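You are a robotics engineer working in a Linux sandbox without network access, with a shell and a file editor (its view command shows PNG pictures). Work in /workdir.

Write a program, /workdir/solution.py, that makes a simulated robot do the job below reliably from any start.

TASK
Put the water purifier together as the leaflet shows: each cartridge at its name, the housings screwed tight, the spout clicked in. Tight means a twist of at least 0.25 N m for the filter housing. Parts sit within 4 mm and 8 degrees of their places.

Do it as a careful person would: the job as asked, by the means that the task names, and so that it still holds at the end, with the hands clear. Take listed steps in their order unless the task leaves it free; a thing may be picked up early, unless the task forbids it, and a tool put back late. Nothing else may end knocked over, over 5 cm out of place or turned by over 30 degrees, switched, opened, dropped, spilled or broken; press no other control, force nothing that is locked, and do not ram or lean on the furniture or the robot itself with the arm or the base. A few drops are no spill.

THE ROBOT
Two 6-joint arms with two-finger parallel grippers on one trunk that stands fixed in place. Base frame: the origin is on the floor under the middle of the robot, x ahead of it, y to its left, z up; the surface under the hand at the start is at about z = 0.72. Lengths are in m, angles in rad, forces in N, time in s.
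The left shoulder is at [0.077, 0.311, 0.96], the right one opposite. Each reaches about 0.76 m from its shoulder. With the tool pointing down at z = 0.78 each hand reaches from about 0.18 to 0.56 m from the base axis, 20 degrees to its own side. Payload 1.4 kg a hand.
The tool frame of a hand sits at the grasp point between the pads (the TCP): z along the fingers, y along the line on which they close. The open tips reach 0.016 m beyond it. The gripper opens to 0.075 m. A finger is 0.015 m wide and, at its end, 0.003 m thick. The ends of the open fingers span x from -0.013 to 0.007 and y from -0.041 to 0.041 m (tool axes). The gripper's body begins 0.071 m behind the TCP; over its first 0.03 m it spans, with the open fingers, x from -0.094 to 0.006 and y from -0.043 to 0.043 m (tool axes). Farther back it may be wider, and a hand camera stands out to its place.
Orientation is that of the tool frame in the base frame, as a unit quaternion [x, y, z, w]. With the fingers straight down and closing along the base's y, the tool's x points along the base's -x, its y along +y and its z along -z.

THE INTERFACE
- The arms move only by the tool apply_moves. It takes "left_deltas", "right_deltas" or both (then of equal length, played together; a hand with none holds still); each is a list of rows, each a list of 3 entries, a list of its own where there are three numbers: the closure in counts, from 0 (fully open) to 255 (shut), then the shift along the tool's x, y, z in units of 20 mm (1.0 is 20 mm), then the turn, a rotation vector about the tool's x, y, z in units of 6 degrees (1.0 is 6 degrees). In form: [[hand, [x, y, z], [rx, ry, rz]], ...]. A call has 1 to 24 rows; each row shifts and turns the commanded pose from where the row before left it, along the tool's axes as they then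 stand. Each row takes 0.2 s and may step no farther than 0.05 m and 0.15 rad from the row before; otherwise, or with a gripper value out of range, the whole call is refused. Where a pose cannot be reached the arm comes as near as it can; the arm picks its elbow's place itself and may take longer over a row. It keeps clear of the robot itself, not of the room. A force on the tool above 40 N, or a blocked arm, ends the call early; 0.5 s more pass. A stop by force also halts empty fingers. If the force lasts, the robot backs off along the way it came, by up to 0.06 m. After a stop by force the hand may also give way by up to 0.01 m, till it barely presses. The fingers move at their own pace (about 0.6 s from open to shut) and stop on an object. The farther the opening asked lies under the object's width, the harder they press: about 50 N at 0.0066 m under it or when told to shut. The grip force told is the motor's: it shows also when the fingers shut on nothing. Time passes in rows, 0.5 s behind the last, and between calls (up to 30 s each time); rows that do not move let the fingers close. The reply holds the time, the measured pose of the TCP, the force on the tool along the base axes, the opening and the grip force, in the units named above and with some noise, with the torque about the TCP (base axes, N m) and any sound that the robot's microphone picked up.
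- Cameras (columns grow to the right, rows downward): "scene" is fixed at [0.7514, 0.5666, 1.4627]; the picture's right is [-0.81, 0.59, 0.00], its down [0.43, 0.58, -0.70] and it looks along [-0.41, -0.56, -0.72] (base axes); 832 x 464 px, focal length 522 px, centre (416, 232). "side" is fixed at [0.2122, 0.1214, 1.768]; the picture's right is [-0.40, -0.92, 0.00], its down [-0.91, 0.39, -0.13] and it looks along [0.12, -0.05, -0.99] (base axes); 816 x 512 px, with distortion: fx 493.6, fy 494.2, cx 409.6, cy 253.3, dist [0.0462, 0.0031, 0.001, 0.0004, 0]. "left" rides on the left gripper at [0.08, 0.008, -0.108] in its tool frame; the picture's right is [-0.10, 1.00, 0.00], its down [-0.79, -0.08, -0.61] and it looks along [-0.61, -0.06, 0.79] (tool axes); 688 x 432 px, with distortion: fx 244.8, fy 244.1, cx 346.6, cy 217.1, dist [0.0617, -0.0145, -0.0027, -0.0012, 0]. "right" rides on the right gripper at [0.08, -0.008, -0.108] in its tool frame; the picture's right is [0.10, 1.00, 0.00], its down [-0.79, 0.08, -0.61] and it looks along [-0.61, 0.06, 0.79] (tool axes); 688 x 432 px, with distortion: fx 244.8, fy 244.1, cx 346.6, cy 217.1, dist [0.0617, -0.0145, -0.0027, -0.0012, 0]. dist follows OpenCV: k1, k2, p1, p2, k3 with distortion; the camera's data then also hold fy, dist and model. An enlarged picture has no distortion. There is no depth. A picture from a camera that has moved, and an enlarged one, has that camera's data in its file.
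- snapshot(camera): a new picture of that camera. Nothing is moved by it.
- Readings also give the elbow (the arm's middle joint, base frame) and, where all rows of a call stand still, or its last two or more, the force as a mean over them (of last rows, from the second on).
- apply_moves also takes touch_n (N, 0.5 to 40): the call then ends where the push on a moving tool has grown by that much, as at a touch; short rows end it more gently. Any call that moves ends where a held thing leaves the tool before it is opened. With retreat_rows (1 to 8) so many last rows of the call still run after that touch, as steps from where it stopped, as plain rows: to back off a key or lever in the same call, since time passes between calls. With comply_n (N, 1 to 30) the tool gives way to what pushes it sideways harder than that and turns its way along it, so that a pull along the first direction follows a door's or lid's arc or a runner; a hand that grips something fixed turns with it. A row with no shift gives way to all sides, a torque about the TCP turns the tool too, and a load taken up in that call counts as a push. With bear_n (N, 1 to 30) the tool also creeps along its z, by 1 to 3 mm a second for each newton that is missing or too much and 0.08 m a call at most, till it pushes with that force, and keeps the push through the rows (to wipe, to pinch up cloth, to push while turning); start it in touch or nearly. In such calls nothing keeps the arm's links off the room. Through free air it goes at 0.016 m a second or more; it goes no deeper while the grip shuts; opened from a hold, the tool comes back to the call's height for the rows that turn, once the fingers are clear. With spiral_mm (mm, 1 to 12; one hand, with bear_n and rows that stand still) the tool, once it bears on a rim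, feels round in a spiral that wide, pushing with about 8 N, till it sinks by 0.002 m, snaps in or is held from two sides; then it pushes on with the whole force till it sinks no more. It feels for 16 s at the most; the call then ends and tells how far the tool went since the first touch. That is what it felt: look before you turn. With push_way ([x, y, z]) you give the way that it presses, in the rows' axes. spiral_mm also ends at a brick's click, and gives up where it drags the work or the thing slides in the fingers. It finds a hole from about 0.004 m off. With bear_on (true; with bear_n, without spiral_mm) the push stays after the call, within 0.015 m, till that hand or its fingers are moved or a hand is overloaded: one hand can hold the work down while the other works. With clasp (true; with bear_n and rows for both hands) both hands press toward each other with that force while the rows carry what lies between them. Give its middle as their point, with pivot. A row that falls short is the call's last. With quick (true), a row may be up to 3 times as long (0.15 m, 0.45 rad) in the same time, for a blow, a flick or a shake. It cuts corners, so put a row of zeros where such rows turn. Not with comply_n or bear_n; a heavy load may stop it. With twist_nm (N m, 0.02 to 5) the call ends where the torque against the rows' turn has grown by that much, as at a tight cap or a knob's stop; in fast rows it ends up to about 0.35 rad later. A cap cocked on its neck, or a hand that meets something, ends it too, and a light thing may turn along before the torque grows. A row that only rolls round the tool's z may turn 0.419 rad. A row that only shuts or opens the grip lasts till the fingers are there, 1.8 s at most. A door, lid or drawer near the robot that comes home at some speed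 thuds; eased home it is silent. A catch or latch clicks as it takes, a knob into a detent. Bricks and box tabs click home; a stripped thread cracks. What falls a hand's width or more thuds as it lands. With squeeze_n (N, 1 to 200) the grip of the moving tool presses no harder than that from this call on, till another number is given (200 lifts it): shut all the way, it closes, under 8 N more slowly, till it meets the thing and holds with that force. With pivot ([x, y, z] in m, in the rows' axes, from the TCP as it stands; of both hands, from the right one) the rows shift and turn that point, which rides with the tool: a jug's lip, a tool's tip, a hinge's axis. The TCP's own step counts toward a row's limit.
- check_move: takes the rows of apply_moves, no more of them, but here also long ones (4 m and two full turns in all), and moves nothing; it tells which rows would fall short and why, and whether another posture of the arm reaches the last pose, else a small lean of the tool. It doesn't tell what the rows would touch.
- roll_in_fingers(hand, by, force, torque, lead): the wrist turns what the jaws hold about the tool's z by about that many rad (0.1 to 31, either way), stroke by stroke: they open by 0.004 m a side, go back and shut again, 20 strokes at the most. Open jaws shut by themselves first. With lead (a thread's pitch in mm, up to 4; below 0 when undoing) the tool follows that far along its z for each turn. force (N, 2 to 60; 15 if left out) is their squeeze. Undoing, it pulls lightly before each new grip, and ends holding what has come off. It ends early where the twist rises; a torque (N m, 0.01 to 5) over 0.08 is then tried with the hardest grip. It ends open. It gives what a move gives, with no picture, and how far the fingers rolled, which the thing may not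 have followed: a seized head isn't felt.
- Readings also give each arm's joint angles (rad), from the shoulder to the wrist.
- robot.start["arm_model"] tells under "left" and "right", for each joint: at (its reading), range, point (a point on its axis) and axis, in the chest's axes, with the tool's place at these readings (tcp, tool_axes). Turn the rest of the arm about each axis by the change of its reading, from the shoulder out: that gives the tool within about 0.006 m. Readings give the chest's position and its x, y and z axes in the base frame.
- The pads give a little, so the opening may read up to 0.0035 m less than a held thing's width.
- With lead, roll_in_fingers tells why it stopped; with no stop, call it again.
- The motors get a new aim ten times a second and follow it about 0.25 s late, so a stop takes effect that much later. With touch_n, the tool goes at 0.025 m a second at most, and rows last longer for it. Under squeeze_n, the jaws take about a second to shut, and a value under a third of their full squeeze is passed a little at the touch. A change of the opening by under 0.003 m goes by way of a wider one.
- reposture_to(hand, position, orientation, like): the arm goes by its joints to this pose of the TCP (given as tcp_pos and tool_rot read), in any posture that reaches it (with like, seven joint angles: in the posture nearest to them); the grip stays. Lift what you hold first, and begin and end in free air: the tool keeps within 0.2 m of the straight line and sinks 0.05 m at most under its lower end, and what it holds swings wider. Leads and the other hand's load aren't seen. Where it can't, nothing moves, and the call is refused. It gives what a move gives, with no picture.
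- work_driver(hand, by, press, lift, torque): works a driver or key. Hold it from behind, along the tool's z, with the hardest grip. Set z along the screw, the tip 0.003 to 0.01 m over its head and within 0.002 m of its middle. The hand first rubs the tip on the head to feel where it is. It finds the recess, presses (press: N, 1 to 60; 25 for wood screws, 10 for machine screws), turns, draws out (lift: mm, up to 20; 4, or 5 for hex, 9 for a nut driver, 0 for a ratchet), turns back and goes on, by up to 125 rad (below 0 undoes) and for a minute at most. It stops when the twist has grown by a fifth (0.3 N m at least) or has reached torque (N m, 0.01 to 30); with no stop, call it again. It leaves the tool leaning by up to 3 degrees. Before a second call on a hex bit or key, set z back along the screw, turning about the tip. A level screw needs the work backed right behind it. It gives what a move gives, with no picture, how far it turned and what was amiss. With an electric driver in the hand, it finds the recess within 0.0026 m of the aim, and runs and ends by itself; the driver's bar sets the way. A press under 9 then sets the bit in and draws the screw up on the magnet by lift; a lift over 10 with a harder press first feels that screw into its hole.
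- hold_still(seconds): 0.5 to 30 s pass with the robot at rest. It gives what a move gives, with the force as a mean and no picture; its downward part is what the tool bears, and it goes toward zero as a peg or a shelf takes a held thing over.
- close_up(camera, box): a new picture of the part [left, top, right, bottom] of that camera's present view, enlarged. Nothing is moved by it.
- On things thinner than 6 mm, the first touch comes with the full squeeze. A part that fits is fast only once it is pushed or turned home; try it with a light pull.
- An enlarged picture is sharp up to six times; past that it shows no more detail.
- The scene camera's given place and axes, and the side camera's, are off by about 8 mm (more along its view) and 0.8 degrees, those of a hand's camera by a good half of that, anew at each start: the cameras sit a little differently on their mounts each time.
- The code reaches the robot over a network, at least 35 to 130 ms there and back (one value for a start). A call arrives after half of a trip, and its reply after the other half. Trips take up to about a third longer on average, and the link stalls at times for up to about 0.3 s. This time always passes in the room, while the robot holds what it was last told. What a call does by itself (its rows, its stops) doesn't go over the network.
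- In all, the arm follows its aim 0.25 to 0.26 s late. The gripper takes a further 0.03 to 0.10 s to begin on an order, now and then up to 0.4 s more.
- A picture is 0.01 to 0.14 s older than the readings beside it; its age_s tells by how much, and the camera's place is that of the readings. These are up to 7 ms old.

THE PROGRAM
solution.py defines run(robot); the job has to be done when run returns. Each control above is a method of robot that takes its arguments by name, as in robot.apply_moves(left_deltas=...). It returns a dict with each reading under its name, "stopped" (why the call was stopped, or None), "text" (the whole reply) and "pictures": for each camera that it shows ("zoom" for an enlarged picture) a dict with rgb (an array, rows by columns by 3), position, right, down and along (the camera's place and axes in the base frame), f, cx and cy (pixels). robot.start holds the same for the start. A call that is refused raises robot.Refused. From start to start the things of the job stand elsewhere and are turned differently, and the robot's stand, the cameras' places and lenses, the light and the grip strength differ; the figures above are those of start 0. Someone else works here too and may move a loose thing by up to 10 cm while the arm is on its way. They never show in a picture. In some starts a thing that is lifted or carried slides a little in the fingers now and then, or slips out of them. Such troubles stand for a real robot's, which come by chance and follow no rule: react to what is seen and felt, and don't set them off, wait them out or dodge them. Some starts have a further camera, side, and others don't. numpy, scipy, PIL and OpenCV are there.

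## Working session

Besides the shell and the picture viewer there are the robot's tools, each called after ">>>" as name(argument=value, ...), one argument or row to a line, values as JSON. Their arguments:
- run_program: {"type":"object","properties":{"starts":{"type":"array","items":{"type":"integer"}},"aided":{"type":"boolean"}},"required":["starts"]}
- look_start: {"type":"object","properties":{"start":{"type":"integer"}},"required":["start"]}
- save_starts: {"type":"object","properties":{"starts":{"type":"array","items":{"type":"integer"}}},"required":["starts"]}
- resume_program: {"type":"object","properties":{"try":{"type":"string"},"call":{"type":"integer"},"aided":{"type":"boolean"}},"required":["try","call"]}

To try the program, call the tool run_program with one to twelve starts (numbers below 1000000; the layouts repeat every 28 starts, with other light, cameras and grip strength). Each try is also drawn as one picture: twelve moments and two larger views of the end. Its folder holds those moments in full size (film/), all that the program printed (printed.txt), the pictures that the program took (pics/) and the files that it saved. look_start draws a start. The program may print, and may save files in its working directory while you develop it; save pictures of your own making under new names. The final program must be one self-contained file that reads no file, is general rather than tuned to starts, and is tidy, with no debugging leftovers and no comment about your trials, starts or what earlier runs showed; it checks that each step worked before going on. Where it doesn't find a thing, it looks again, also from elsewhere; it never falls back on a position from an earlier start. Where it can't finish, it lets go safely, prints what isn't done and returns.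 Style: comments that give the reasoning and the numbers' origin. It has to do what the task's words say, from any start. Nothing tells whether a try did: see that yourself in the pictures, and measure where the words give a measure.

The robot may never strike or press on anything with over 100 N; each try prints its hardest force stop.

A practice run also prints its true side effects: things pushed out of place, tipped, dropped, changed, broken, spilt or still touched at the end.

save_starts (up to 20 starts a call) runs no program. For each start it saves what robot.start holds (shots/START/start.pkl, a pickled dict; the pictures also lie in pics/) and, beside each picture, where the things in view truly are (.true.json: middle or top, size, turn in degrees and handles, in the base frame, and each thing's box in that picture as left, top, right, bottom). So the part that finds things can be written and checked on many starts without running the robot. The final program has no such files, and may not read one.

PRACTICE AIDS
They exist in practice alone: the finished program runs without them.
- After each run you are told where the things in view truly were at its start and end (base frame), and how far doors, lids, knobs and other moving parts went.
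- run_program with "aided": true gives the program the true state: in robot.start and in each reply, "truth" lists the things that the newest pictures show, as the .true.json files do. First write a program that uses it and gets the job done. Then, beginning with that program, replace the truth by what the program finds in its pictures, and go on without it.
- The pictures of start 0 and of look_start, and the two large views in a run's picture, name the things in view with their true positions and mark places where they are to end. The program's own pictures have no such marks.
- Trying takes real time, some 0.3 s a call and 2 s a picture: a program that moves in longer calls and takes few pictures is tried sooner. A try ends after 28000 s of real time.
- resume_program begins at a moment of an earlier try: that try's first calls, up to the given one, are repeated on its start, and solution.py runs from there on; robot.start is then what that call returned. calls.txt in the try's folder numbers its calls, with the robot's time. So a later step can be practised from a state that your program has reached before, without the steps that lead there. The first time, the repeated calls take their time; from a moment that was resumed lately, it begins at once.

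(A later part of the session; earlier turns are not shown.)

>>> run_program(
  starts=[0,1,2,3,5,8,9,10],
  aided=true,
)

```text
start 0: the program ran to its end; ended at 790 s after 671 calls; force stops 0; side effects: wf spout is still touched; picture: runs/029_start0/film.png
truly, at the start (base frame, m): purifier base middle [0.357, -0.06, 0.745], turned 26.0 degrees; seal ring middle [0.363, 0.251, 0.738], turned -95.0 degrees; sediment cartridge middle [0.405, 0.445, 0.77], turned -48.0 degrees; end plug middle [0.236, 0.099, 0.733], turned -8.0 degrees; seal ring middle [0.453, 0.243, 0.738], turned -95.0 degrees; carbon cartridge middle [0.482, 0.387, 0.778], turned -22.0 degrees; end plug middle [0.568, 0.024, 0.733], turned -44.0 degrees; seal ring middle [0.542, 0.235, 0.738], turned -95.0 degrees; mineral cartridge middle [0.265, 0.344, 0.77], turned -43.0 degrees; end plug middle [0.477, 0.115, 0.733], turned -111.0 degrees; filter housing middle [0.33, -0.253, 0.794], turned -94.0 degrees; filter housing middle [0.435, -0.271, 0.794], turned -74.0 degrees; filter housing middle [0.592, -0.192, 0.786], turned -177.0 degrees; purifier spout middle [0.315, -0.342, 0.834], turned -94.0 degrees; housing board middle [0.417, -0.299, 0.736], turned -94.0 degrees; side rail middle [0.44, 0.611, 0.742], turned 0.0 degrees
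truly, at the end (base frame, m): purifier base middle [0.357, -0.06, 0.745], turned 26.0 degrees; seal ring middle [0.363, 0.251, 0.738], turned -95.0 degrees; sediment cartridge middle [0.405, 0.445, 0.77], turned -48.0 degrees; end plug middle [0.236, 0.099, 0.733], turned -8.0 degrees; seal ring middle [0.453, 0.243, 0.738], turned -95.0 degrees; carbon cartridge middle [0.482, 0.387, 0.778], turned -22.0 degrees; end plug middle [0.568, 0.024, 0.733], turned -44.0 degrees; seal ring middle [0.542, 0.235, 0.738], turned -95.0 degrees; mineral cartridge middle [0.265, 0.344, 0.77], turned -43.0 degrees; end plug middle [0.477, 0.115, 0.733], turned -111.0 degrees; filter housing middle [0.33, -0.253, 0.794], turned -94.0 degrees; filter housing middle [0.435, -0.271, 0.794], turned -74.0 degrees; filter housing middle [0.592, -0.192, 0.786], turned -177.0 degrees; purifier spout middle [0.446, -0.007, 0.872], turned -9.0 degrees; water purifier leaflet middle [0.736, 0.088, 0.853], turned -96.0 degrees; cartridge board middle [0.458, 0.307, 0.731], turned -95.0 degrees
CAP
time 790.4 calls 672 671 wall 1300 robot 1131 cpu 113

start 1: the program ran to its end; ended at 759 s after 603 calls; force stops 0; side effects: wf spout is still touched; picture: runs/029_start1/film.png
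truly, at the start (base frame, m): purifier base middle [0.313, -0.122, 0.745], turned 1.0 degrees; seal ring middle [0.282, 0.12, 0.738], turned -94.0 degrees; sediment cartridge middle [0.398, 0.22, 0.778], turned -99.0 degrees; end plug middle [0.257, -0.016, 0.733], turned 59.0 degrees; seal ring middle [0.372, 0.113, 0.738], turned -94.0 degrees; carbon cartridge middle [0.505, 0.259, 0.778], turned 142.0 degrees; end plug middle [0.535, -0.03, 0.733], turned -144.0 degrees; seal ring middle [0.462, 0.107, 0.738], turned -94.0 degrees; mineral cartridge middle [0.316, 0.35, 0.737], turned -1.0 degrees; end plug middle [0.466, 0.028, 0.733], turned -45.0 degrees; filter housing middle [0.401, -0.262, 0.786], turned 102.0 degrees; filter housing middle [0.45, -0.362, 0.794], turned -76.0 degrees; filter housing middle [0.68, -0.405, 0.746], turned 102.0 degrees; purifier spout middle [0.36, -0.492, 0.834], turned -82.0 degrees; side rail middle [0.39, 0.511, 0.742], turned 0.0 degrees; side rail middle [0.39, 0.565, 0.742], turned 0.0 degrees
truly, at the end (base frame, m): purifier base middle [0.313, -0.122, 0.745], turned 1.0 degrees; seal ring middle [0.282, 0.12, 0.738], turned -94.0 degrees; sediment cartridge middle [0.398, 0.22, 0.778], turned -99.0 degrees; end plug middle [0.257, -0.016, 0.733], turned 59.0 degrees; seal ring middle [0.372, 0.113, 0.738], turned -94.0 degrees; carbon cartridge middle [0.505, 0.259, 0.778], turned 142.0 degrees; end plug middle [0.535, -0.03, 0.733], turned -144.0 degrees; seal ring middle [0.462, 0.107, 0.738], turned -94.0 degrees; mineral cartridge middle [0.316, 0.35, 0.737], turned -1.0 degrees; end plug middle [0.466, 0.028, 0.733], turned -45.0 degrees; filter housing middle [0.401, -0.262, 0.786], turned 102.0 degrees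; filter housing middle [0.449, -0.362, 0.794], turned -76.0 degrees; filter housing middle [0.68, -0.405, 0.746], turned 102.0 degrees; purifier spout middle [0.432, -0.116, 0.889], turned 3.0 degrees; water purifier leaflet middle [0.707, -0.085, 0.853], turned -88.0 degrees; side rail middle [0.39, 0.511, 0.742], turned 0.0 degrees
CAP
time 758.8 calls 604 603 wall 1302 robot 1134 cpu 126

start 2: the program ran to its end; ended at 799 s after 557 calls; force stops 0; side effects: wf spout is still touched; picture: runs/029_start2/film.png
truly, at the start (base frame, m): purifier base middle [0.397, 0.007, 0.745], turned 171.0 degrees; seal ring middle [0.416, 0.167, 0.738], turned -87.0 degrees; sediment cartridge middle [0.431, 0.314, 0.778], turned 100.0 degrees; end plug middle [0.616, 0.066, 0.733], turned -156.0 degrees; seal ring middle [0.506, 0.172, 0.738], turned -87.0 degrees; carbon cartridge middle [0.53, 0.41, 0.737], turned 89.0 degrees; end plug middle [0.585, -0.037, 0.733], turned 176.0 degrees; seal ring middle [0.596, 0.177, 0.738], turned -87.0 degrees; mineral cartridge middle [0.316, 0.308, 0.77], turned -180.0 degrees; end plug middle [0.357, 0.25, 0.733], turned -67.0 degrees; filter housing middle [0.353, -0.241, 0.786], turned -175.0 degrees; filter housing middle [0.456, -0.163, 0.786], turned 38.0 degrees; filter housing middle [0.612, -0.398, 0.794], turned 23.0 degrees; purifier spout middle [0.387, -0.46, 0.834], turned -106.0 degrees; post cap middle [0.355, 0.632, 0.737], turned -90.0 degrees; corner post middle [0.355, 0.695, 0.793], turned -90.0 degrees
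truly, at the end (base frame, m): purifier base middle [0.397, 0.007, 0.745], turned 171.0 degrees; seal ring middle [0.416, 0.167, 0.738], turned -87.0 degrees; sediment cartridge middle [0.431, 0.314, 0.778], turned 100.0 degrees; end plug middle [0.616, 0.066, 0.733], turned -156.0 degrees; seal ring middle [0.506, 0.172, 0.738], turned -87.0 degrees; carbon cartridge middle [0.53, 0.41, 0.737], turned 89.0 degrees; end plug middle [0.585, -0.037, 0.733], turned 176.0 degrees; seal ring middle [0.596, 0.177, 0.738], turned -87.0 degrees; mineral cartridge middle [0.316, 0.308, 0.77], turned -180.0 degrees; end plug middle [0.357, 0.25, 0.733], turned -67.0 degrees; filter housing middle [0.353, -0.241, 0.786], turned -175.0 degrees; filter housing middle [0.456, -0.163, 0.786], turned 38.0 degrees; filter housing middle [0.612, -0.398, 0.794], turned 23.0 degrees; purifier spout middle [0.246, 0.004, 0.87], turned -117.0 degrees; side rail middle [0.49, 0.511, 0.742], turned 0.0 degrees; post cap middle [0.355, 0.632, 0.737], turned -90.0 degrees
CAP
time 799.1 calls 558 557 wall 1302 robot 1134 cpu 129

start 3: the program ran to its end; ended at 744 s after 576 calls; force stops 0; side effects: wf spout is still touched; picture: runs/029_start3/film.png
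truly, at the start (base frame, m): purifier base middle [0.469, 0.001, 0.745], turned 171.0 degrees; seal ring middle [0.38, 0.242, 0.738], turned -91.0 degrees; sediment cartridge middle [0.472, 0.367, 0.778], turned -91.0 degrees; end plug middle [0.323, 0.126, 0.733], turned -11.0 degrees; seal ring middle [0.47, 0.241, 0.738], turned -91.0 degrees; carbon cartridge middle [0.55, 0.399, 0.778], turned -26.0 degrees; end plug middle [0.58, 0.154, 0.733], turned 16.0 degrees; seal ring middle [0.56, 0.239, 0.738], turned -91.0 degrees; mineral cartridge middle [0.448, 0.46, 0.77], turned 74.0 degrees; end plug middle [0.319, 0.284, 0.733], turned 157.0 degrees; filter housing middle [0.41, -0.155, 0.786], turned 44.0 degrees; filter housing middle [0.521, -0.355, 0.794], turned 72.0 degrees; filter housing middle [0.593, -0.129, 0.747], turned -61.0 degrees; purifier spout middle [0.361, -0.351, 0.834], turned -103.0 degrees; housing board middle [0.467, -0.324, 0.736], turned -103.0 degrees; side rail middle [0.49, 0.611, 0.742], turned 0.0 degrees
truly, at the end (base frame, m): purifier base middle [0.469, 0.001, 0.745], turned 171.0 degrees; seal ring middle [0.38, 0.242, 0.738], turned -91.0 degrees; sediment cartridge middle [0.472, 0.367, 0.778], turned -91.0 degrees; end plug middle [0.323, 0.126, 0.733], turned -11.0 degrees; seal ring middle [0.47, 0.241, 0.738], turned -91.0 degrees; carbon cartridge middle [0.55, 0.399, 0.778], turned -26.0 degrees; end plug middle [0.58, 0.154, 0.733], turned 16.0 degrees; seal ring middle [0.56, 0.239, 0.738], turned -91.0 degrees; mineral cartridge middle [0.448, 0.46, 0.77], turned 74.0 degrees; end plug middle [0.319, 0.284, 0.733], turned 157.0 degrees; filter housing middle [0.41, -0.155, 0.786], turned 44.0 degrees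; filter housing middle [0.521, -0.355, 0.794], turned 72.0 degrees; filter housing middle [0.593, -0.129, 0.747], turned -61.0 degrees; purifier spout middle [0.319, -0.003, 0.874], turned -109.0 degrees; cartridge board middle [0.471, 0.305, 0.731], turned -91.0 degrees; side rail middle [0.49, 0.611, 0.742], turned 0.0 degrees
CAP
time 744.5 calls 577 576 wall 1301 robot 1117 cpu 136

start 5: the program ran to its end; ended at 786 s after 588 calls; force stops 0; side effects: wf spout is still touched; picture: runs/029_start5/film.png
truly, at the start (base frame, m): purifier base middle [0.414, 0.045, 0.745], turned 143.0 degrees; seal ring middle [0.385, 0.256, 0.738], turned -90.0 degrees; sediment cartridge middle [0.512, 0.471, 0.77], turned -132.0 degrees; end plug middle [0.294, 0.228, 0.733], turned 30.0 degrees; seal ring middle [0.475, 0.256, 0.738], turned -90.0 degrees; carbon cartridge middle [0.648, 0.392, 0.77], turned 80.0 degrees; end plug middle [0.319, 0.379, 0.733], turned -89.0 degrees; seal ring middle [0.565, 0.256, 0.738], turned -90.0 degrees; mineral cartridge middle [0.382, 0.448, 0.77], turned 28.0 degrees; end plug middle [0.599, 0.097, 0.733], turned 68.0 degrees; filter housing middle [0.358, -0.156, 0.786], turned 76.0 degrees; filter housing middle [0.449, -0.321, 0.794], turned 160.0 degrees; filter housing middle [0.559, -0.155, 0.786], turned 36.0 degrees; purifier spout middle [0.364, -0.35, 0.834], turned -106.0 degrees; post cap middle [0.355, 0.732, 0.737], turned -90.0 degrees; corner post middle [0.355, 0.795, 0.793], turned -90.0 degrees
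truly, at the end (base frame, m): purifier base middle [0.414, 0.045, 0.745], turned 143.0 degrees; seal ring middle [0.385, 0.256, 0.738], turned -90.0 degrees; sediment cartridge middle [0.512, 0.471, 0.77], turned -132.0 degrees; end plug middle [0.294, 0.228, 0.733], turned 30.0 degrees; seal ring middle [0.475, 0.256, 0.738], turned -90.0 degrees; carbon cartridge middle [0.648, 0.392, 0.77], turned 80.0 degrees; end plug middle [0.319, 0.379, 0.733], turned -89.0 degrees; seal ring middle [0.565, 0.256, 0.738], turned -90.0 degrees; mineral cartridge middle [0.382, 0.448, 0.77], turned 28.0 degrees; end plug middle [0.599, 0.097, 0.733], turned 68.0 degrees; filter housing middle [0.358, -0.156, 0.786], turned 76.0 degrees; filter housing middle [0.449, -0.321, 0.794], turned 160.0 degrees; filter housing middle [0.559, -0.155, 0.786], turned 36.0 degrees; purifier spout middle [0.308, 0.07, 0.888], turned 20.0 degrees; cartridge board middle [0.475, 0.32, 0.731], turned -90.0 degrees; side rail middle [0.49, 0.611, 0.742], turned 0.0 degrees
CAP
time 785.7 calls 589 588 wall 1301 robot 1145 cpu 114

start 8: the program ran to its end; ended at 756 s after 583 calls; force stops 0; side effects: wf spout is still touched; picture: runs/029_start8/film.png
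truly, at the start (base frame, m): purifier base middle [0.405, 0.089, 0.745], turned -84.0 degrees; seal ring middle [0.321, 0.305, 0.738], turned -91.0 degrees; sediment cartridge middle [0.375, 0.503, 0.77], turned 87.0 degrees; end plug middle [0.283, 0.034, 0.733], turned -169.0 degrees; seal ring middle [0.411, 0.304, 0.738], turned -91.0 degrees; carbon cartridge middle [0.388, 0.404, 0.778], turned 56.0 degrees; end plug middle [0.59, 0.073, 0.733], turned 121.0 degrees; seal ring middle [0.501, 0.304, 0.738], turned -91.0 degrees; mineral cartridge middle [0.328, 0.409, 0.778], turned 8.0 degrees; end plug middle [0.483, 0.526, 0.733], turned -83.0 degrees; filter housing middle [0.342, -0.249, 0.794], turned -171.0 degrees; filter housing middle [0.484, -0.125, 0.747], turned 176.0 degrees; filter housing middle [0.546, -0.107, 0.747], turned -8.0 degrees; purifier spout middle [0.348, -0.322, 0.834], turned -95.0 degrees; cartridge board middle [0.411, 0.368, 0.731], turned -91.0 degrees; housing board middle [0.45, -0.281, 0.736], turned -95.0 degrees
truly, at the end (base frame, m): purifier base middle [0.406, 0.089, 0.745], turned -84.0 degrees; seal ring middle [0.321, 0.305, 0.738], turned -91.0 degrees; sediment cartridge middle [0.375, 0.503, 0.77], turned 87.0 degrees; end plug middle [0.283, 0.034, 0.733], turned -169.0 degrees; seal ring middle [0.411, 0.304, 0.738], turned -91.0 degrees; carbon cartridge middle [0.388, 0.404, 0.778], turned 56.0 degrees; end plug middle [0.59, 0.073, 0.733], turned 121.0 degrees; seal ring middle [0.501, 0.304, 0.738], turned -91.0 degrees; mineral cartridge middle [0.328, 0.409, 0.778], turned 8.0 degrees; end plug middle [0.483, 0.526, 0.733], turned -83.0 degrees; filter housing middle [0.342, -0.249, 0.794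], turned -171.0 degrees; filter housing middle [0.484, -0.125, 0.747], turned 176.0 degrees; filter housing middle [0.546, -0.107, 0.747], turned -8.0 degrees; purifier spout middle [0.413, -0.03, 0.869], turned -86.0 degrees; cartridge board middle [0.411, 0.368, 0.731], turned -91.0 degrees; housing board middle [0.45, -0.281, 0.736], turned -95.0 degrees
CAP
time 755.6 calls 584 583 wall 1301 robot 1120 cpu 129

start 9: the program ran to its end; ended at 787 s after 590 calls; force stops 0; side effects: wf spout is still touched; picture: runs/029_start9/film.png
truly, at the start (base frame, m): purifier base middle [0.483, -0.071, 0.745], turned 172.0 degrees; seal ring middle [0.355, 0.153, 0.738], turned -87.0 degrees; sediment cartridge middle [0.506, 0.295, 0.778], turned 153.0 degrees; end plug middle [0.374, 0.373, 0.733], turned 153.0 degrees; seal ring middle [0.445, 0.158, 0.738], turned -87.0 degrees; carbon cartridge middle [0.569, 0.319, 0.778], turned -67.0 degrees; end plug middle [0.395, 0.074, 0.733], turned -7.0 degrees; seal ring middle [0.535, 0.164, 0.738], turned -87.0 degrees; mineral cartridge middle [0.434, 0.313, 0.778], turned 81.0 degrees; end plug middle [0.572, 0.38, 0.733], turned -94.0 degrees; filter housing middle [0.28, -0.319, 0.786], turned 173.0 degrees; filter housing middle [0.505, -0.407, 0.794], turned -54.0 degrees; filter housing middle [0.56, -0.308, 0.794], turned 101.0 degrees; purifier spout middle [0.424, -0.471, 0.834], turned -71.0 degrees; cartridge board middle [0.441, 0.222, 0.731], turned -87.0 degrees; housing board middle [0.501, -0.392, 0.736], turned -71.0 degrees
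truly, at the end (base frame, m): purifier base middle [0.483, -0.071, 0.745], turned 172.0 degrees; seal ring middle [0.355, 0.153, 0.738], turned -87.0 degrees; sediment cartridge middle [0.506, 0.295, 0.778], turned 153.0 degrees; end plug middle [0.374, 0.373, 0.733], turned 153.0 degrees; seal ring middle [0.445, 0.158, 0.738], turned -87.0 degrees; carbon cartridge middle [0.569, 0.319, 0.778], turned -67.0 degrees; end plug middle [0.395, 0.074, 0.733], turned -7.0 degrees; seal ring middle [0.535, 0.164, 0.738], turned -87.0 degrees; mineral cartridge middle [0.434, 0.313, 0.778], turned 81.0 degrees; end plug middle [0.572, 0.38, 0.733], turned -94.0 degrees; filter housing middle [0.28, -0.319, 0.786], turned 173.0 degrees; filter housing middle [0.505, -0.407, 0.794], turned -54.0 degrees; filter housing middle [0.56, -0.308, 0.794], turned 101.0 degrees; purifier spout middle [0.34, -0.065, 0.875], turned -139.0 degrees; side rail middle [0.49, 0.511, 0.742], turned 0.0 degrees; post cap middle [0.355, 0.632, 0.737], turned -90.0 degrees
CAP
time 786.9 calls 591 590 wall 1301 robot 1103 cpu 151

start 10: the program ran to its end; ended at 229 s after 149 calls; force stops 0; side effects: wf spout is still touched; picture: runs/029_start10/film.png
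truly, at the start (base frame, m): purifier base middle [0.379, 0.083, 0.745], turned -34.0 degrees; seal ring middle [0.335, 0.306, 0.738], turned -90.0 degrees; sediment cartridge middle [0.451, 0.455, 0.778], turned -132.0 degrees; end plug middle [0.568, 0.381, 0.733], turned -98.0 degrees; seal ring middle [0.425, 0.306, 0.738], turned -90.0 degrees; carbon cartridge middle [0.513, 0.514, 0.77], turned 88.0 degrees; end plug middle [0.237, 0.25, 0.733], turned 53.0 degrees; seal ring middle [0.515, 0.306, 0.738], turned -90.0 degrees; mineral cartridge middle [0.221, 0.421, 0.737], turned 85.0 degrees; end plug middle [0.605, 0.319, 0.733], turned -3.0 degrees; filter housing middle [0.276, -0.076, 0.746], turned -179.0 degrees; filter housing middle [0.414, -0.292, 0.794], turned 18.0 degrees; filter housing middle [0.57, -0.13, 0.746], turned -5.0 degrees; purifier spout middle [0.273, -0.305, 0.834], turned -102.0 degrees; housing board middle [0.379, -0.275, 0.736], turned -101.0 degrees; tea packet middle [0.43, -0.54, 0.731], turned -82.0 degrees
truly, at the end (base frame, m): purifier base middle [0.379, 0.083, 0.745], turned -34.0 degrees; seal ring middle [0.335, 0.306, 0.738], turned -90.0 degrees; sediment cartridge middle [0.451, 0.455, 0.778], turned -132.0 degrees; end plug middle [0.568, 0.381, 0.733], turned -98.0 degrees; seal ring middle [0.425, 0.306, 0.738], turned -90.0 degrees; carbon cartridge middle [0.513, 0.514, 0.77], turned 88.0 degrees; end plug middle [0.237, 0.25, 0.733], turned 53.0 degrees; seal ring middle [0.515, 0.306, 0.738], turned -90.0 degrees; mineral cartridge middle [0.221, 0.421, 0.737], turned 85.0 degrees; end plug middle [0.605, 0.319, 0.733], turned -3.0 degrees; filter housing middle [0.276, -0.076, 0.746], turned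 -179.0 degrees; filter housing middle [0.412, -0.293, 0.794], turned 18.0 degrees; filter housing middle [0.57, -0.13, 0.746], turned -5.0 degrees; purifier spout middle [0.477, 0.023, 0.87], turned -48.0 degrees; water purifier leaflet middle [0.694, -0.04, 0.853], turned -94.0 degrees; cartridge board middle [0.425, 0.37, 0.731], turned -90.0 degrees
Traceback (most recent call last):
  File "solution.py", line 2762, in guarded
    try: body(J)
         ~~~~^^^
  File "solution.py", line 2807, in peck
    cycle(J, arm, part, at_height(seat, BASE.socket_top), (1,0,3)[k%3]); J.link.robot.save()
    ~~~~~^^^^^^^^^^^^^^^^^^^^^^^^^^^^^^^^^^^^^^^^^^^^^^^^^^^^^^^^^^^^^^
  File "solution.py", line 2783, in cycle
    way, off = align2(self, arm, part, anchor, shifted(entry, aside @ self.where(anchor)[:3,:3]), height, 0.0006, 0.1, mode==1)
               ~~~~~~^^^^^^^^^^^^^^^^^^^^^^^^^^^^^^^^^^^^^^^^^^^^^^^^^^^^^^^^^^^^^^^^^^^^^^^^^^^^^^^^^^^^^^^^^^^^^^^^^^^^^^^^^^
  File "solution.py", line 2772, in align2
    self.settle(arm, self.over(part, shifted(place, -way * height)), part.in_hand[:3, 3], unit(way), 0.7 * tolerance)
    ~~~~~~~~~~~^^^^^^^^^^^^^^^^^^^^^^^^^^^^^^^^^^^^^^^^^^^^^^^^^^^^^^^^^^^^^^^^^^^^^^^^^^^^^^^^^^^^^^^^^^^^^^^^^^^^^^
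  File "solution.py", line 1778, in settle
    arm.settle(self.chart.joints(arm.side, goal), point, way, tolerance, tries)
    ~~~~~~~~~~^^^^^^^^^^^^^^^^^^^^^^^^^^^^^^^^^^^^^^^^^^^^^^^^^^^^^^^^^^^^^^^^^
  File "solution.py", line 326, in settle
    self.pulse(np.clip(step, -0.01, 0.01))
    ~~~~~~~~~~^^^^^^^^^^^^^^^^^^^^^^^^^^^^
  File "solution.py", line 346, in pulse
    self.link.play({self: [rest + way * size, rest + 0.5 * step]}, quick=True)
    ~~~~~~~~~~~~~~^^^^^^^^^^^^^^^^^^^^^^^^^^^^^^^^^^^^^^^^^^^^^^^^^^^^^^^^^^^^
  File "solution.py", line 409, in play
    raise Stopped(reply["stopped"] or "a pose was out of reach")
<run_path>.Stopped: a pose was out of reach

time 229.2 calls 150 149 wall 463 robot 362 cpu 53
```

```bash
cd /workdir; for s in 0 1 2 3 5 8 9 10; do echo "== $s $(grep ' Q ' runs/029_start$s/notes.txt)"; for m in 0 1 3; do echo -n "  m$m: "; grep "RESULT $m" runs/029_start$s/notes.txt | awk '{ if($5=="True") printf "%d(%d) ",$4+1,$NF; else if($4==3) printf "X(%d) ",$NF}'; echo; done; done; grep RESULT runs/029_start{0,8}/notes.txt | cut -d: -f2 | sed 's/sight.*//' | cut -c1-150 | head -50
```

```text
== 0 34 Q [ 0.7  0.8  0.8  1.2  1.3 -0.8]
  m0: 3(73) 1(13) 1(36) 3(42) 
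  m1: 4(98) 1(16) 1(18) 1(15) 3(94) 
  m3: 2(26) 2(91) 2(34) 2(56) 
== 1 38 Q [ 0.5  0.6  1.2  1.2  1.2 -1.1]
  m0: 1(27) 1(14) 1(15) 2(36) 1(16) 2(44) 2(50) 1(40) 
  m1: 1(24) 1(16) 1(21) 1(14) 1(15) 1(21) 1(18) 1(25) 
  m3: 2(22) 1(11) 1(14) 2(40) 1(23) 1(16) 1(9) 
== 2 72 Q [1.  0.3 1.6 1.2 1.9 1.4]
  m0: 2(24) 1(9) 1(12) 1(27) 1(30) 1(16) 1(16) 
  m1: 4(68) 1(26) 1(13) 1(7) 1(11) 1(17) 1(11) 1(15) 
  m3: 1(18) 1(15) 1(8) 2(39) 2(16) 1(23) 2(27) 
== 3 37 Q [0.8 0.5 1.4 1.2 1.9 1.3]
  m0: 1(6) 1(10) 2(24) 1(10) 1(18) 1(11) 1(17) 
  m1: 1(8) 1(10) 1(13) 1(21) 1(15) 1(10) 1(24) 1(10) 
  m3: 2(37) 1(9) X(81) 3(37) 4(37) 1(27) 4(66) 
== 5 38 Q [ 1.   0.6  1.1  1.1  1.3 -1. ]
  m0: 1(14) 1(11) 1(13) 1(17) 1(15) 1(11) 1(20) 1(16) 1(12) 3(42) 
  m1: 1(16) 1(21) 1(8) 1(16) 1(23) 1(13) 1(19) 1(11) 1(14) 2(23) 
  m3: 1(21) 2(19) 2(52) 1(15) 1(13) 1(23) 1(16) 1(7) 1(19) 
== 8 33 Q [0.6 0.7 1.1 1.1 1.8 0.5]
  m0: 1(15) 3(38) 1(25) 1(14) 1(12) 1(15) 1(23) 1(17) 
  m1: 1(17) 3(73) 1(15) 1(36) 1(21) 1(15) 1(20) 1(14) 
  m3: 2(33) 1(17) 1(11) 1(19) 1(19) 1(11) 1(12) 1(21) 
== 9 59 Q [0.7 0.3 1.5 1.2 1.9 1.6]
  m0: 2(34) 3(32) 3(39) 2(33) 2(31) 
  m1: 2(38) 2(27) 2(33) 2(28) 2(22) 
  m3: 1(18) 2(39) 1(25) 2(54) 2(37) 
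== 10 35 Q [0.7 1.  0.6 1.1 1.5 0. ]
  m0: 
  m1: 
  m3: 
52 RESULT 1 0 False got 4.947 seen [-3.4 -1.4 -2.5] true [-4.2 -2.3  0. ] aligned [-0.1 -0.   3.9] aside [0. 0. 0.] 
75 RESULT 1 1 False got 2.292 seen [ 2.1  2.2 -3. ] true [1. 1. 0.] aligned [ 0.2 -0.3  2.9] aside [ 2.9  1.9 -1.7] 
112 RESULT 1 2 False got 1.598 seen [ 2.8  1.9 -3.1] true [1.7 0.6 0. ] aligned [0.7 0.5 1.3] aside [ 2.   1.3 -2.6] 
132 RESULT 1 3 True got 17.28 seen [  1.3   2.  -21. ] true [-6.  -6.2  0. ] aligned [-0.3 -0.4  2.7] aside [ 1.1  1.  -3. ] 
158 RESULT 0 0 False got 3.751 seen [-6.4 -0.6 -2.8] true [-7.3 -1.7  0. ] aligned [0.  0.3 4. ] aside [0. 0. 0.] 
185 RESULT 0 1 False got 0.08768 seen [ 3.5  1.3 -2.5] true [2.6 0.3 0. ] aligned [-0.5 -0.1  4.3] aside [ 6.1  1.4 -2. ] 
206 RESULT 0 2 True got 14.95 seen [ -0.2   0.2 -18.8] true [-6.7 -7.2  0. ] aligned [ 0.1 -0.4  4.9] aside [ 4.5  1.3 -2.4] 
219 RESULT 3 0 False got 1.64 seen [-4.7  0.5 -2.5] true [-5.6 -0.5  0. ] aligned [-0.3 -0.2 12.6] aside [0. 0. 0.] 
233 RESULT 3 1 True got 14.52 seen [ -0.2   0.2 -17.6] true [-6.1 -6.7  0. ] aligned [ 0.3 -0.2 14.5] aside [ 4.6  0.4 -1.7] 
250 RESULT 1 0 True got 13.06 seen [ -0.4   0.2 -12.2] true [-4.7 -4.6  0. ] aligned [0.551 0.116 0.867] aside [0. 0. 0.] 
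264 RESULT 0 0 True got 13.78 seen [ -0.4  -0.1 -14.7] true [-5.3 -5.9  0. ] aligned [-0.369 -0.326  0.809] aside [0. 0. 0.] 
321 RESULT 3 0 False got 3.024 seen [-5.4  0.4 -2.5] true [-6.3 -0.6  0. ] aligned [ 0.9  1.3 11.8] aside [0. 0. 0.] 
356 RESULT 3 1 True got 9.358 seen [  0.3   0.4 -12.5] true [-4.2 -4.6  0. ] aligned [-0.   0.5 14.6] aside [ 5.3  0.5 -1.8] 
375 RESULT 1 0 True got 11.53 seen [ -0.2   0.1 -12.5] true [-4.7 -4.9  0. ] aligned [0.3 0.2 2.5] aside [0. 0. 0.] 
412 RESULT 0 0 True got 12.48 seen [  0.2   0.2 -13.4] true [-4.7 -5.2  0. ] aligned [0.5 0.2 3.9] aside [0. 0. 0.] 
426 RESULT 3 0 False got 2.015 seen [-3.3 -0.1 -2.6] true [-4.3 -1.2  0. ] aligned [-0.  -0.2 15. ] aside [0. 0. 0.] 
447 RESULT 3 1 True got 13.46 seen [ -0.    0.3 -16.5] true [-6.  -6.4  0. ] aligned [-0.3  0.5 13.7] aside [ 3.6  1.  -1.8] 
463 RESULT 1 0 True got 11.19 seen [ -0.3   0.6 -14.7] true [-5.2 -5.3  0. ] aligned [-0.1  0.6  2.8] aside [0. 0. 0.] 
479 RESULT 0 0 False got 2.556 seen [-2.7  0.7 -2.7] true [-3.7 -0.4  0. ] aligned [0.3 0.4 3.4] aside [0. 0. 0.] 
492 RESULT 0 1 False got 2.11 seen [ 3.9  0.6 -3.2] true [ 2.7 -0.7  0. ] aligned [0.6 0.1 3.2] aside [ 3.1  0.4 -1.9] 
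506 RESULT 0 2 True got 11 seen [  0.5   0.6 -13.5] true [-4.8 -4.8  0. ] aligned [0.6 0.2 1.5] aside [ 1.4  0.8 -2.8] 
530 RESULT 3 0 False got 2.453 seen [-5.1  0.4 -2.5] true [-6.1 -0.6  0. ] aligned [-0.2  0.4 14.3] aside [0. 0. 0.] 
563 RESULT 3 1 True got 16.44 seen [  0.    0.2 -18.4] true [-6.7 -6.7  0. ] aligned [ 0.5  0.7 12.2] aside [ 5.   0.5 -1.7] 
601 RESULT 1 0 False got 3.434 seen [-4.4 -0.9 -2.5] true [-5.3 -1.8  0. ] aligned [-0.5  0.4  2.5] aside [0. 0. 0.] 
625 RESULT 1 1 False got 2.367 seen [ 4.1  1.5 -3.3] true [2.8 0.2 0. ] aligned [-0.  -0.5  2.2] aside [ 3.8  1.5 -1.8] 
658 RESULT 1 2 True got 12.14 seen [ -0.5   0.2 -16.2] true [-6.3 -5.9  0. ] aligned [-0.5 -0.2  1.9] aside [ 1.7  1.4 -2.8] 
50 RESULT 1 0 True got 13.58 seen [ -0.1   0.1 -11.8] true [-5.5  2.7  0. ] aligned [ 0.1 -0.1  2.5] aside [0. 0. 0.] 
66 RESULT 0 0 True got 14.05 seen [ -0.3   0.3 -11.4] true [-5.8  2.9  0. ] aligned [-0.2  0.5  1.5] aside [0. 0. 0.] 
83 RESULT 3 0 False got 5.526 seen [-4.3  1.  -3.2] true [-5.9  1.7  0. ] aligned [-0.2 -0.1 13.1] aside [0. 0. 0.] 
100 RESULT 3 1 True got 14.82 seen [ -0.1  -0.1 -14.9] true [-7.4  3.2  0. ] aligned [ 0.2 -0.2 13.6] aside [ 4.9 -1.4 -2.3] 
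124 RESULT 1 0 False got 5.678 seen [-3.7  0.7 -3.2] true [-5.2  1.4  0. ] aligned [ 0.4 -0.3  2.1] aside [0. 0. 0.] 
148 RESULT 1 1 False got 2.677 seen [ 3.1 -1.  -2.9] true [ 1.7 -0.4  0. ] aligned [0.5 0.2 1.3] aside [ 3.4 -1.2 -2.2] 
174 RESULT 1 2 True got 12.67 seen [  0.1   0.  -12.2] true [-5.7  2.7  0. ] aligned [-0.2  0.1  1.4] aside [ 2.2 -1.  -2.7] 
193 RESULT 0 0 False got 5.954 seen [-3.6  0.5 -4.2] true [-5.6  1.5  0. ] aligned [-0.3 -0.4  4.1] aside [0. 0. 0.] 
207 RESULT 0 1 False got 1.758 seen [ 4.1 -0.9 -2.9] true [ 2.7 -0.2  0. ] aligned [0.  0.4 2.6] aside [ 4.7 -1.2 -2.9] 
213 RESULT 0 2 True got 12.9 seen [  0.3   0.  -15.9] true [-7.5  3.6  0. ] aligned [-0.2  0.3  3.8] aside [ 3.  -1.1 -2.9] 
231 RESULT 3 0 True got 12.76 seen [  0.4   0.3 -11.6] true [-5.3  3.   0. ] aligned [-0.1  0.4 12.3] aside [0. 0. 0.] 
247 RESULT 1 0 True got 12.21 seen [ -0.2   0.4 -12.6] true [-6.1  3.2 -0. ] aligned [-0.2  0.4  2.7] aside [0. 0. 0.] 
273 RESULT 0 0 True got 10.64 seen [ 0.4  0.5 -9.1] true [-4.4  2.8  0. ] aligned [0.1 0.1 3. ] aside [0. 0. 0.] 
285 RESULT 3 0 True got 11.74 seen [-0.1  0.6 -9. ] true [-4.8  2.9 -0. ] aligned [ 0.3 -0.  12.2] aside [0. 0. 0.] 
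322 RESULT 1 0 True got 10.27 seen [-1.5  0.2 -8.9] true [-5.9  2.4  0. ] aligned [ 0.5 -0.1  3.7] aside [0. 0. 0.] 
337 RESULT 0 0 True got 12.43 seen [  3.1  -0.6 -12.6] true [-3.6  2.6  0. ] aligned [-0.4 -0.2  3.4] aside [0. 0. 0.] 
357 RESULT 3 0 True got 11.17 seen [-0.9  0.5 -9.3] true [-5.7  2.9  0. ] aligned [ 0.3 -0.3 13.8] aside [0. 0. 0.] 
379 RESULT 1 0 True got 11.13 seen [-1.7  0.5 -9.3] true [-6.3  2.8  0. ] aligned [0.4 0.  1.3] aside [0. 0. 0.] 
392 RESULT 0 0 True got 10.97 seen [-0.2  0.1 -9.5] true [-5.1  2.5  0. ] aligned [-0.3 -0.3  3.5] aside [0. 0. 0.] 
412 RESULT 3 0 True got 11.36 seen [ 0.1  1.5 -9.3] true [-4.8  3.9  0. ] aligned [ 0.1  0.6 12.6] aside [0. 0. 0.] 
428 RESULT 1 0 True got 11.36 seen [-1.1  0.6 -9.4] true [-5.8  3.   0. ] aligned [0.5 0.3 1.5] aside [0. 0. 0.] 
444 RESULT 0 0 True got 10.69 seen [ 0.4  0.4 -9.3] true [-4.5  2.8  0. ] aligned [0.2 0.2 3.7] aside [0. 0. 0.] 
456 RESULT 3 0 True got 11.36 seen [-1.7  1.1 -9. ] true [-6.3  3.4  0. ] aligned [-0.1  0.3 11.9] aside [0. 0. 0.] 
477 RESULT 1 0 True got 10.55 seen [-1.6  0.3 -9.3] true [-6.3  2.7  0. ] aligned [0.1 0.  1.8] aside [0. 0. 0.] 
```

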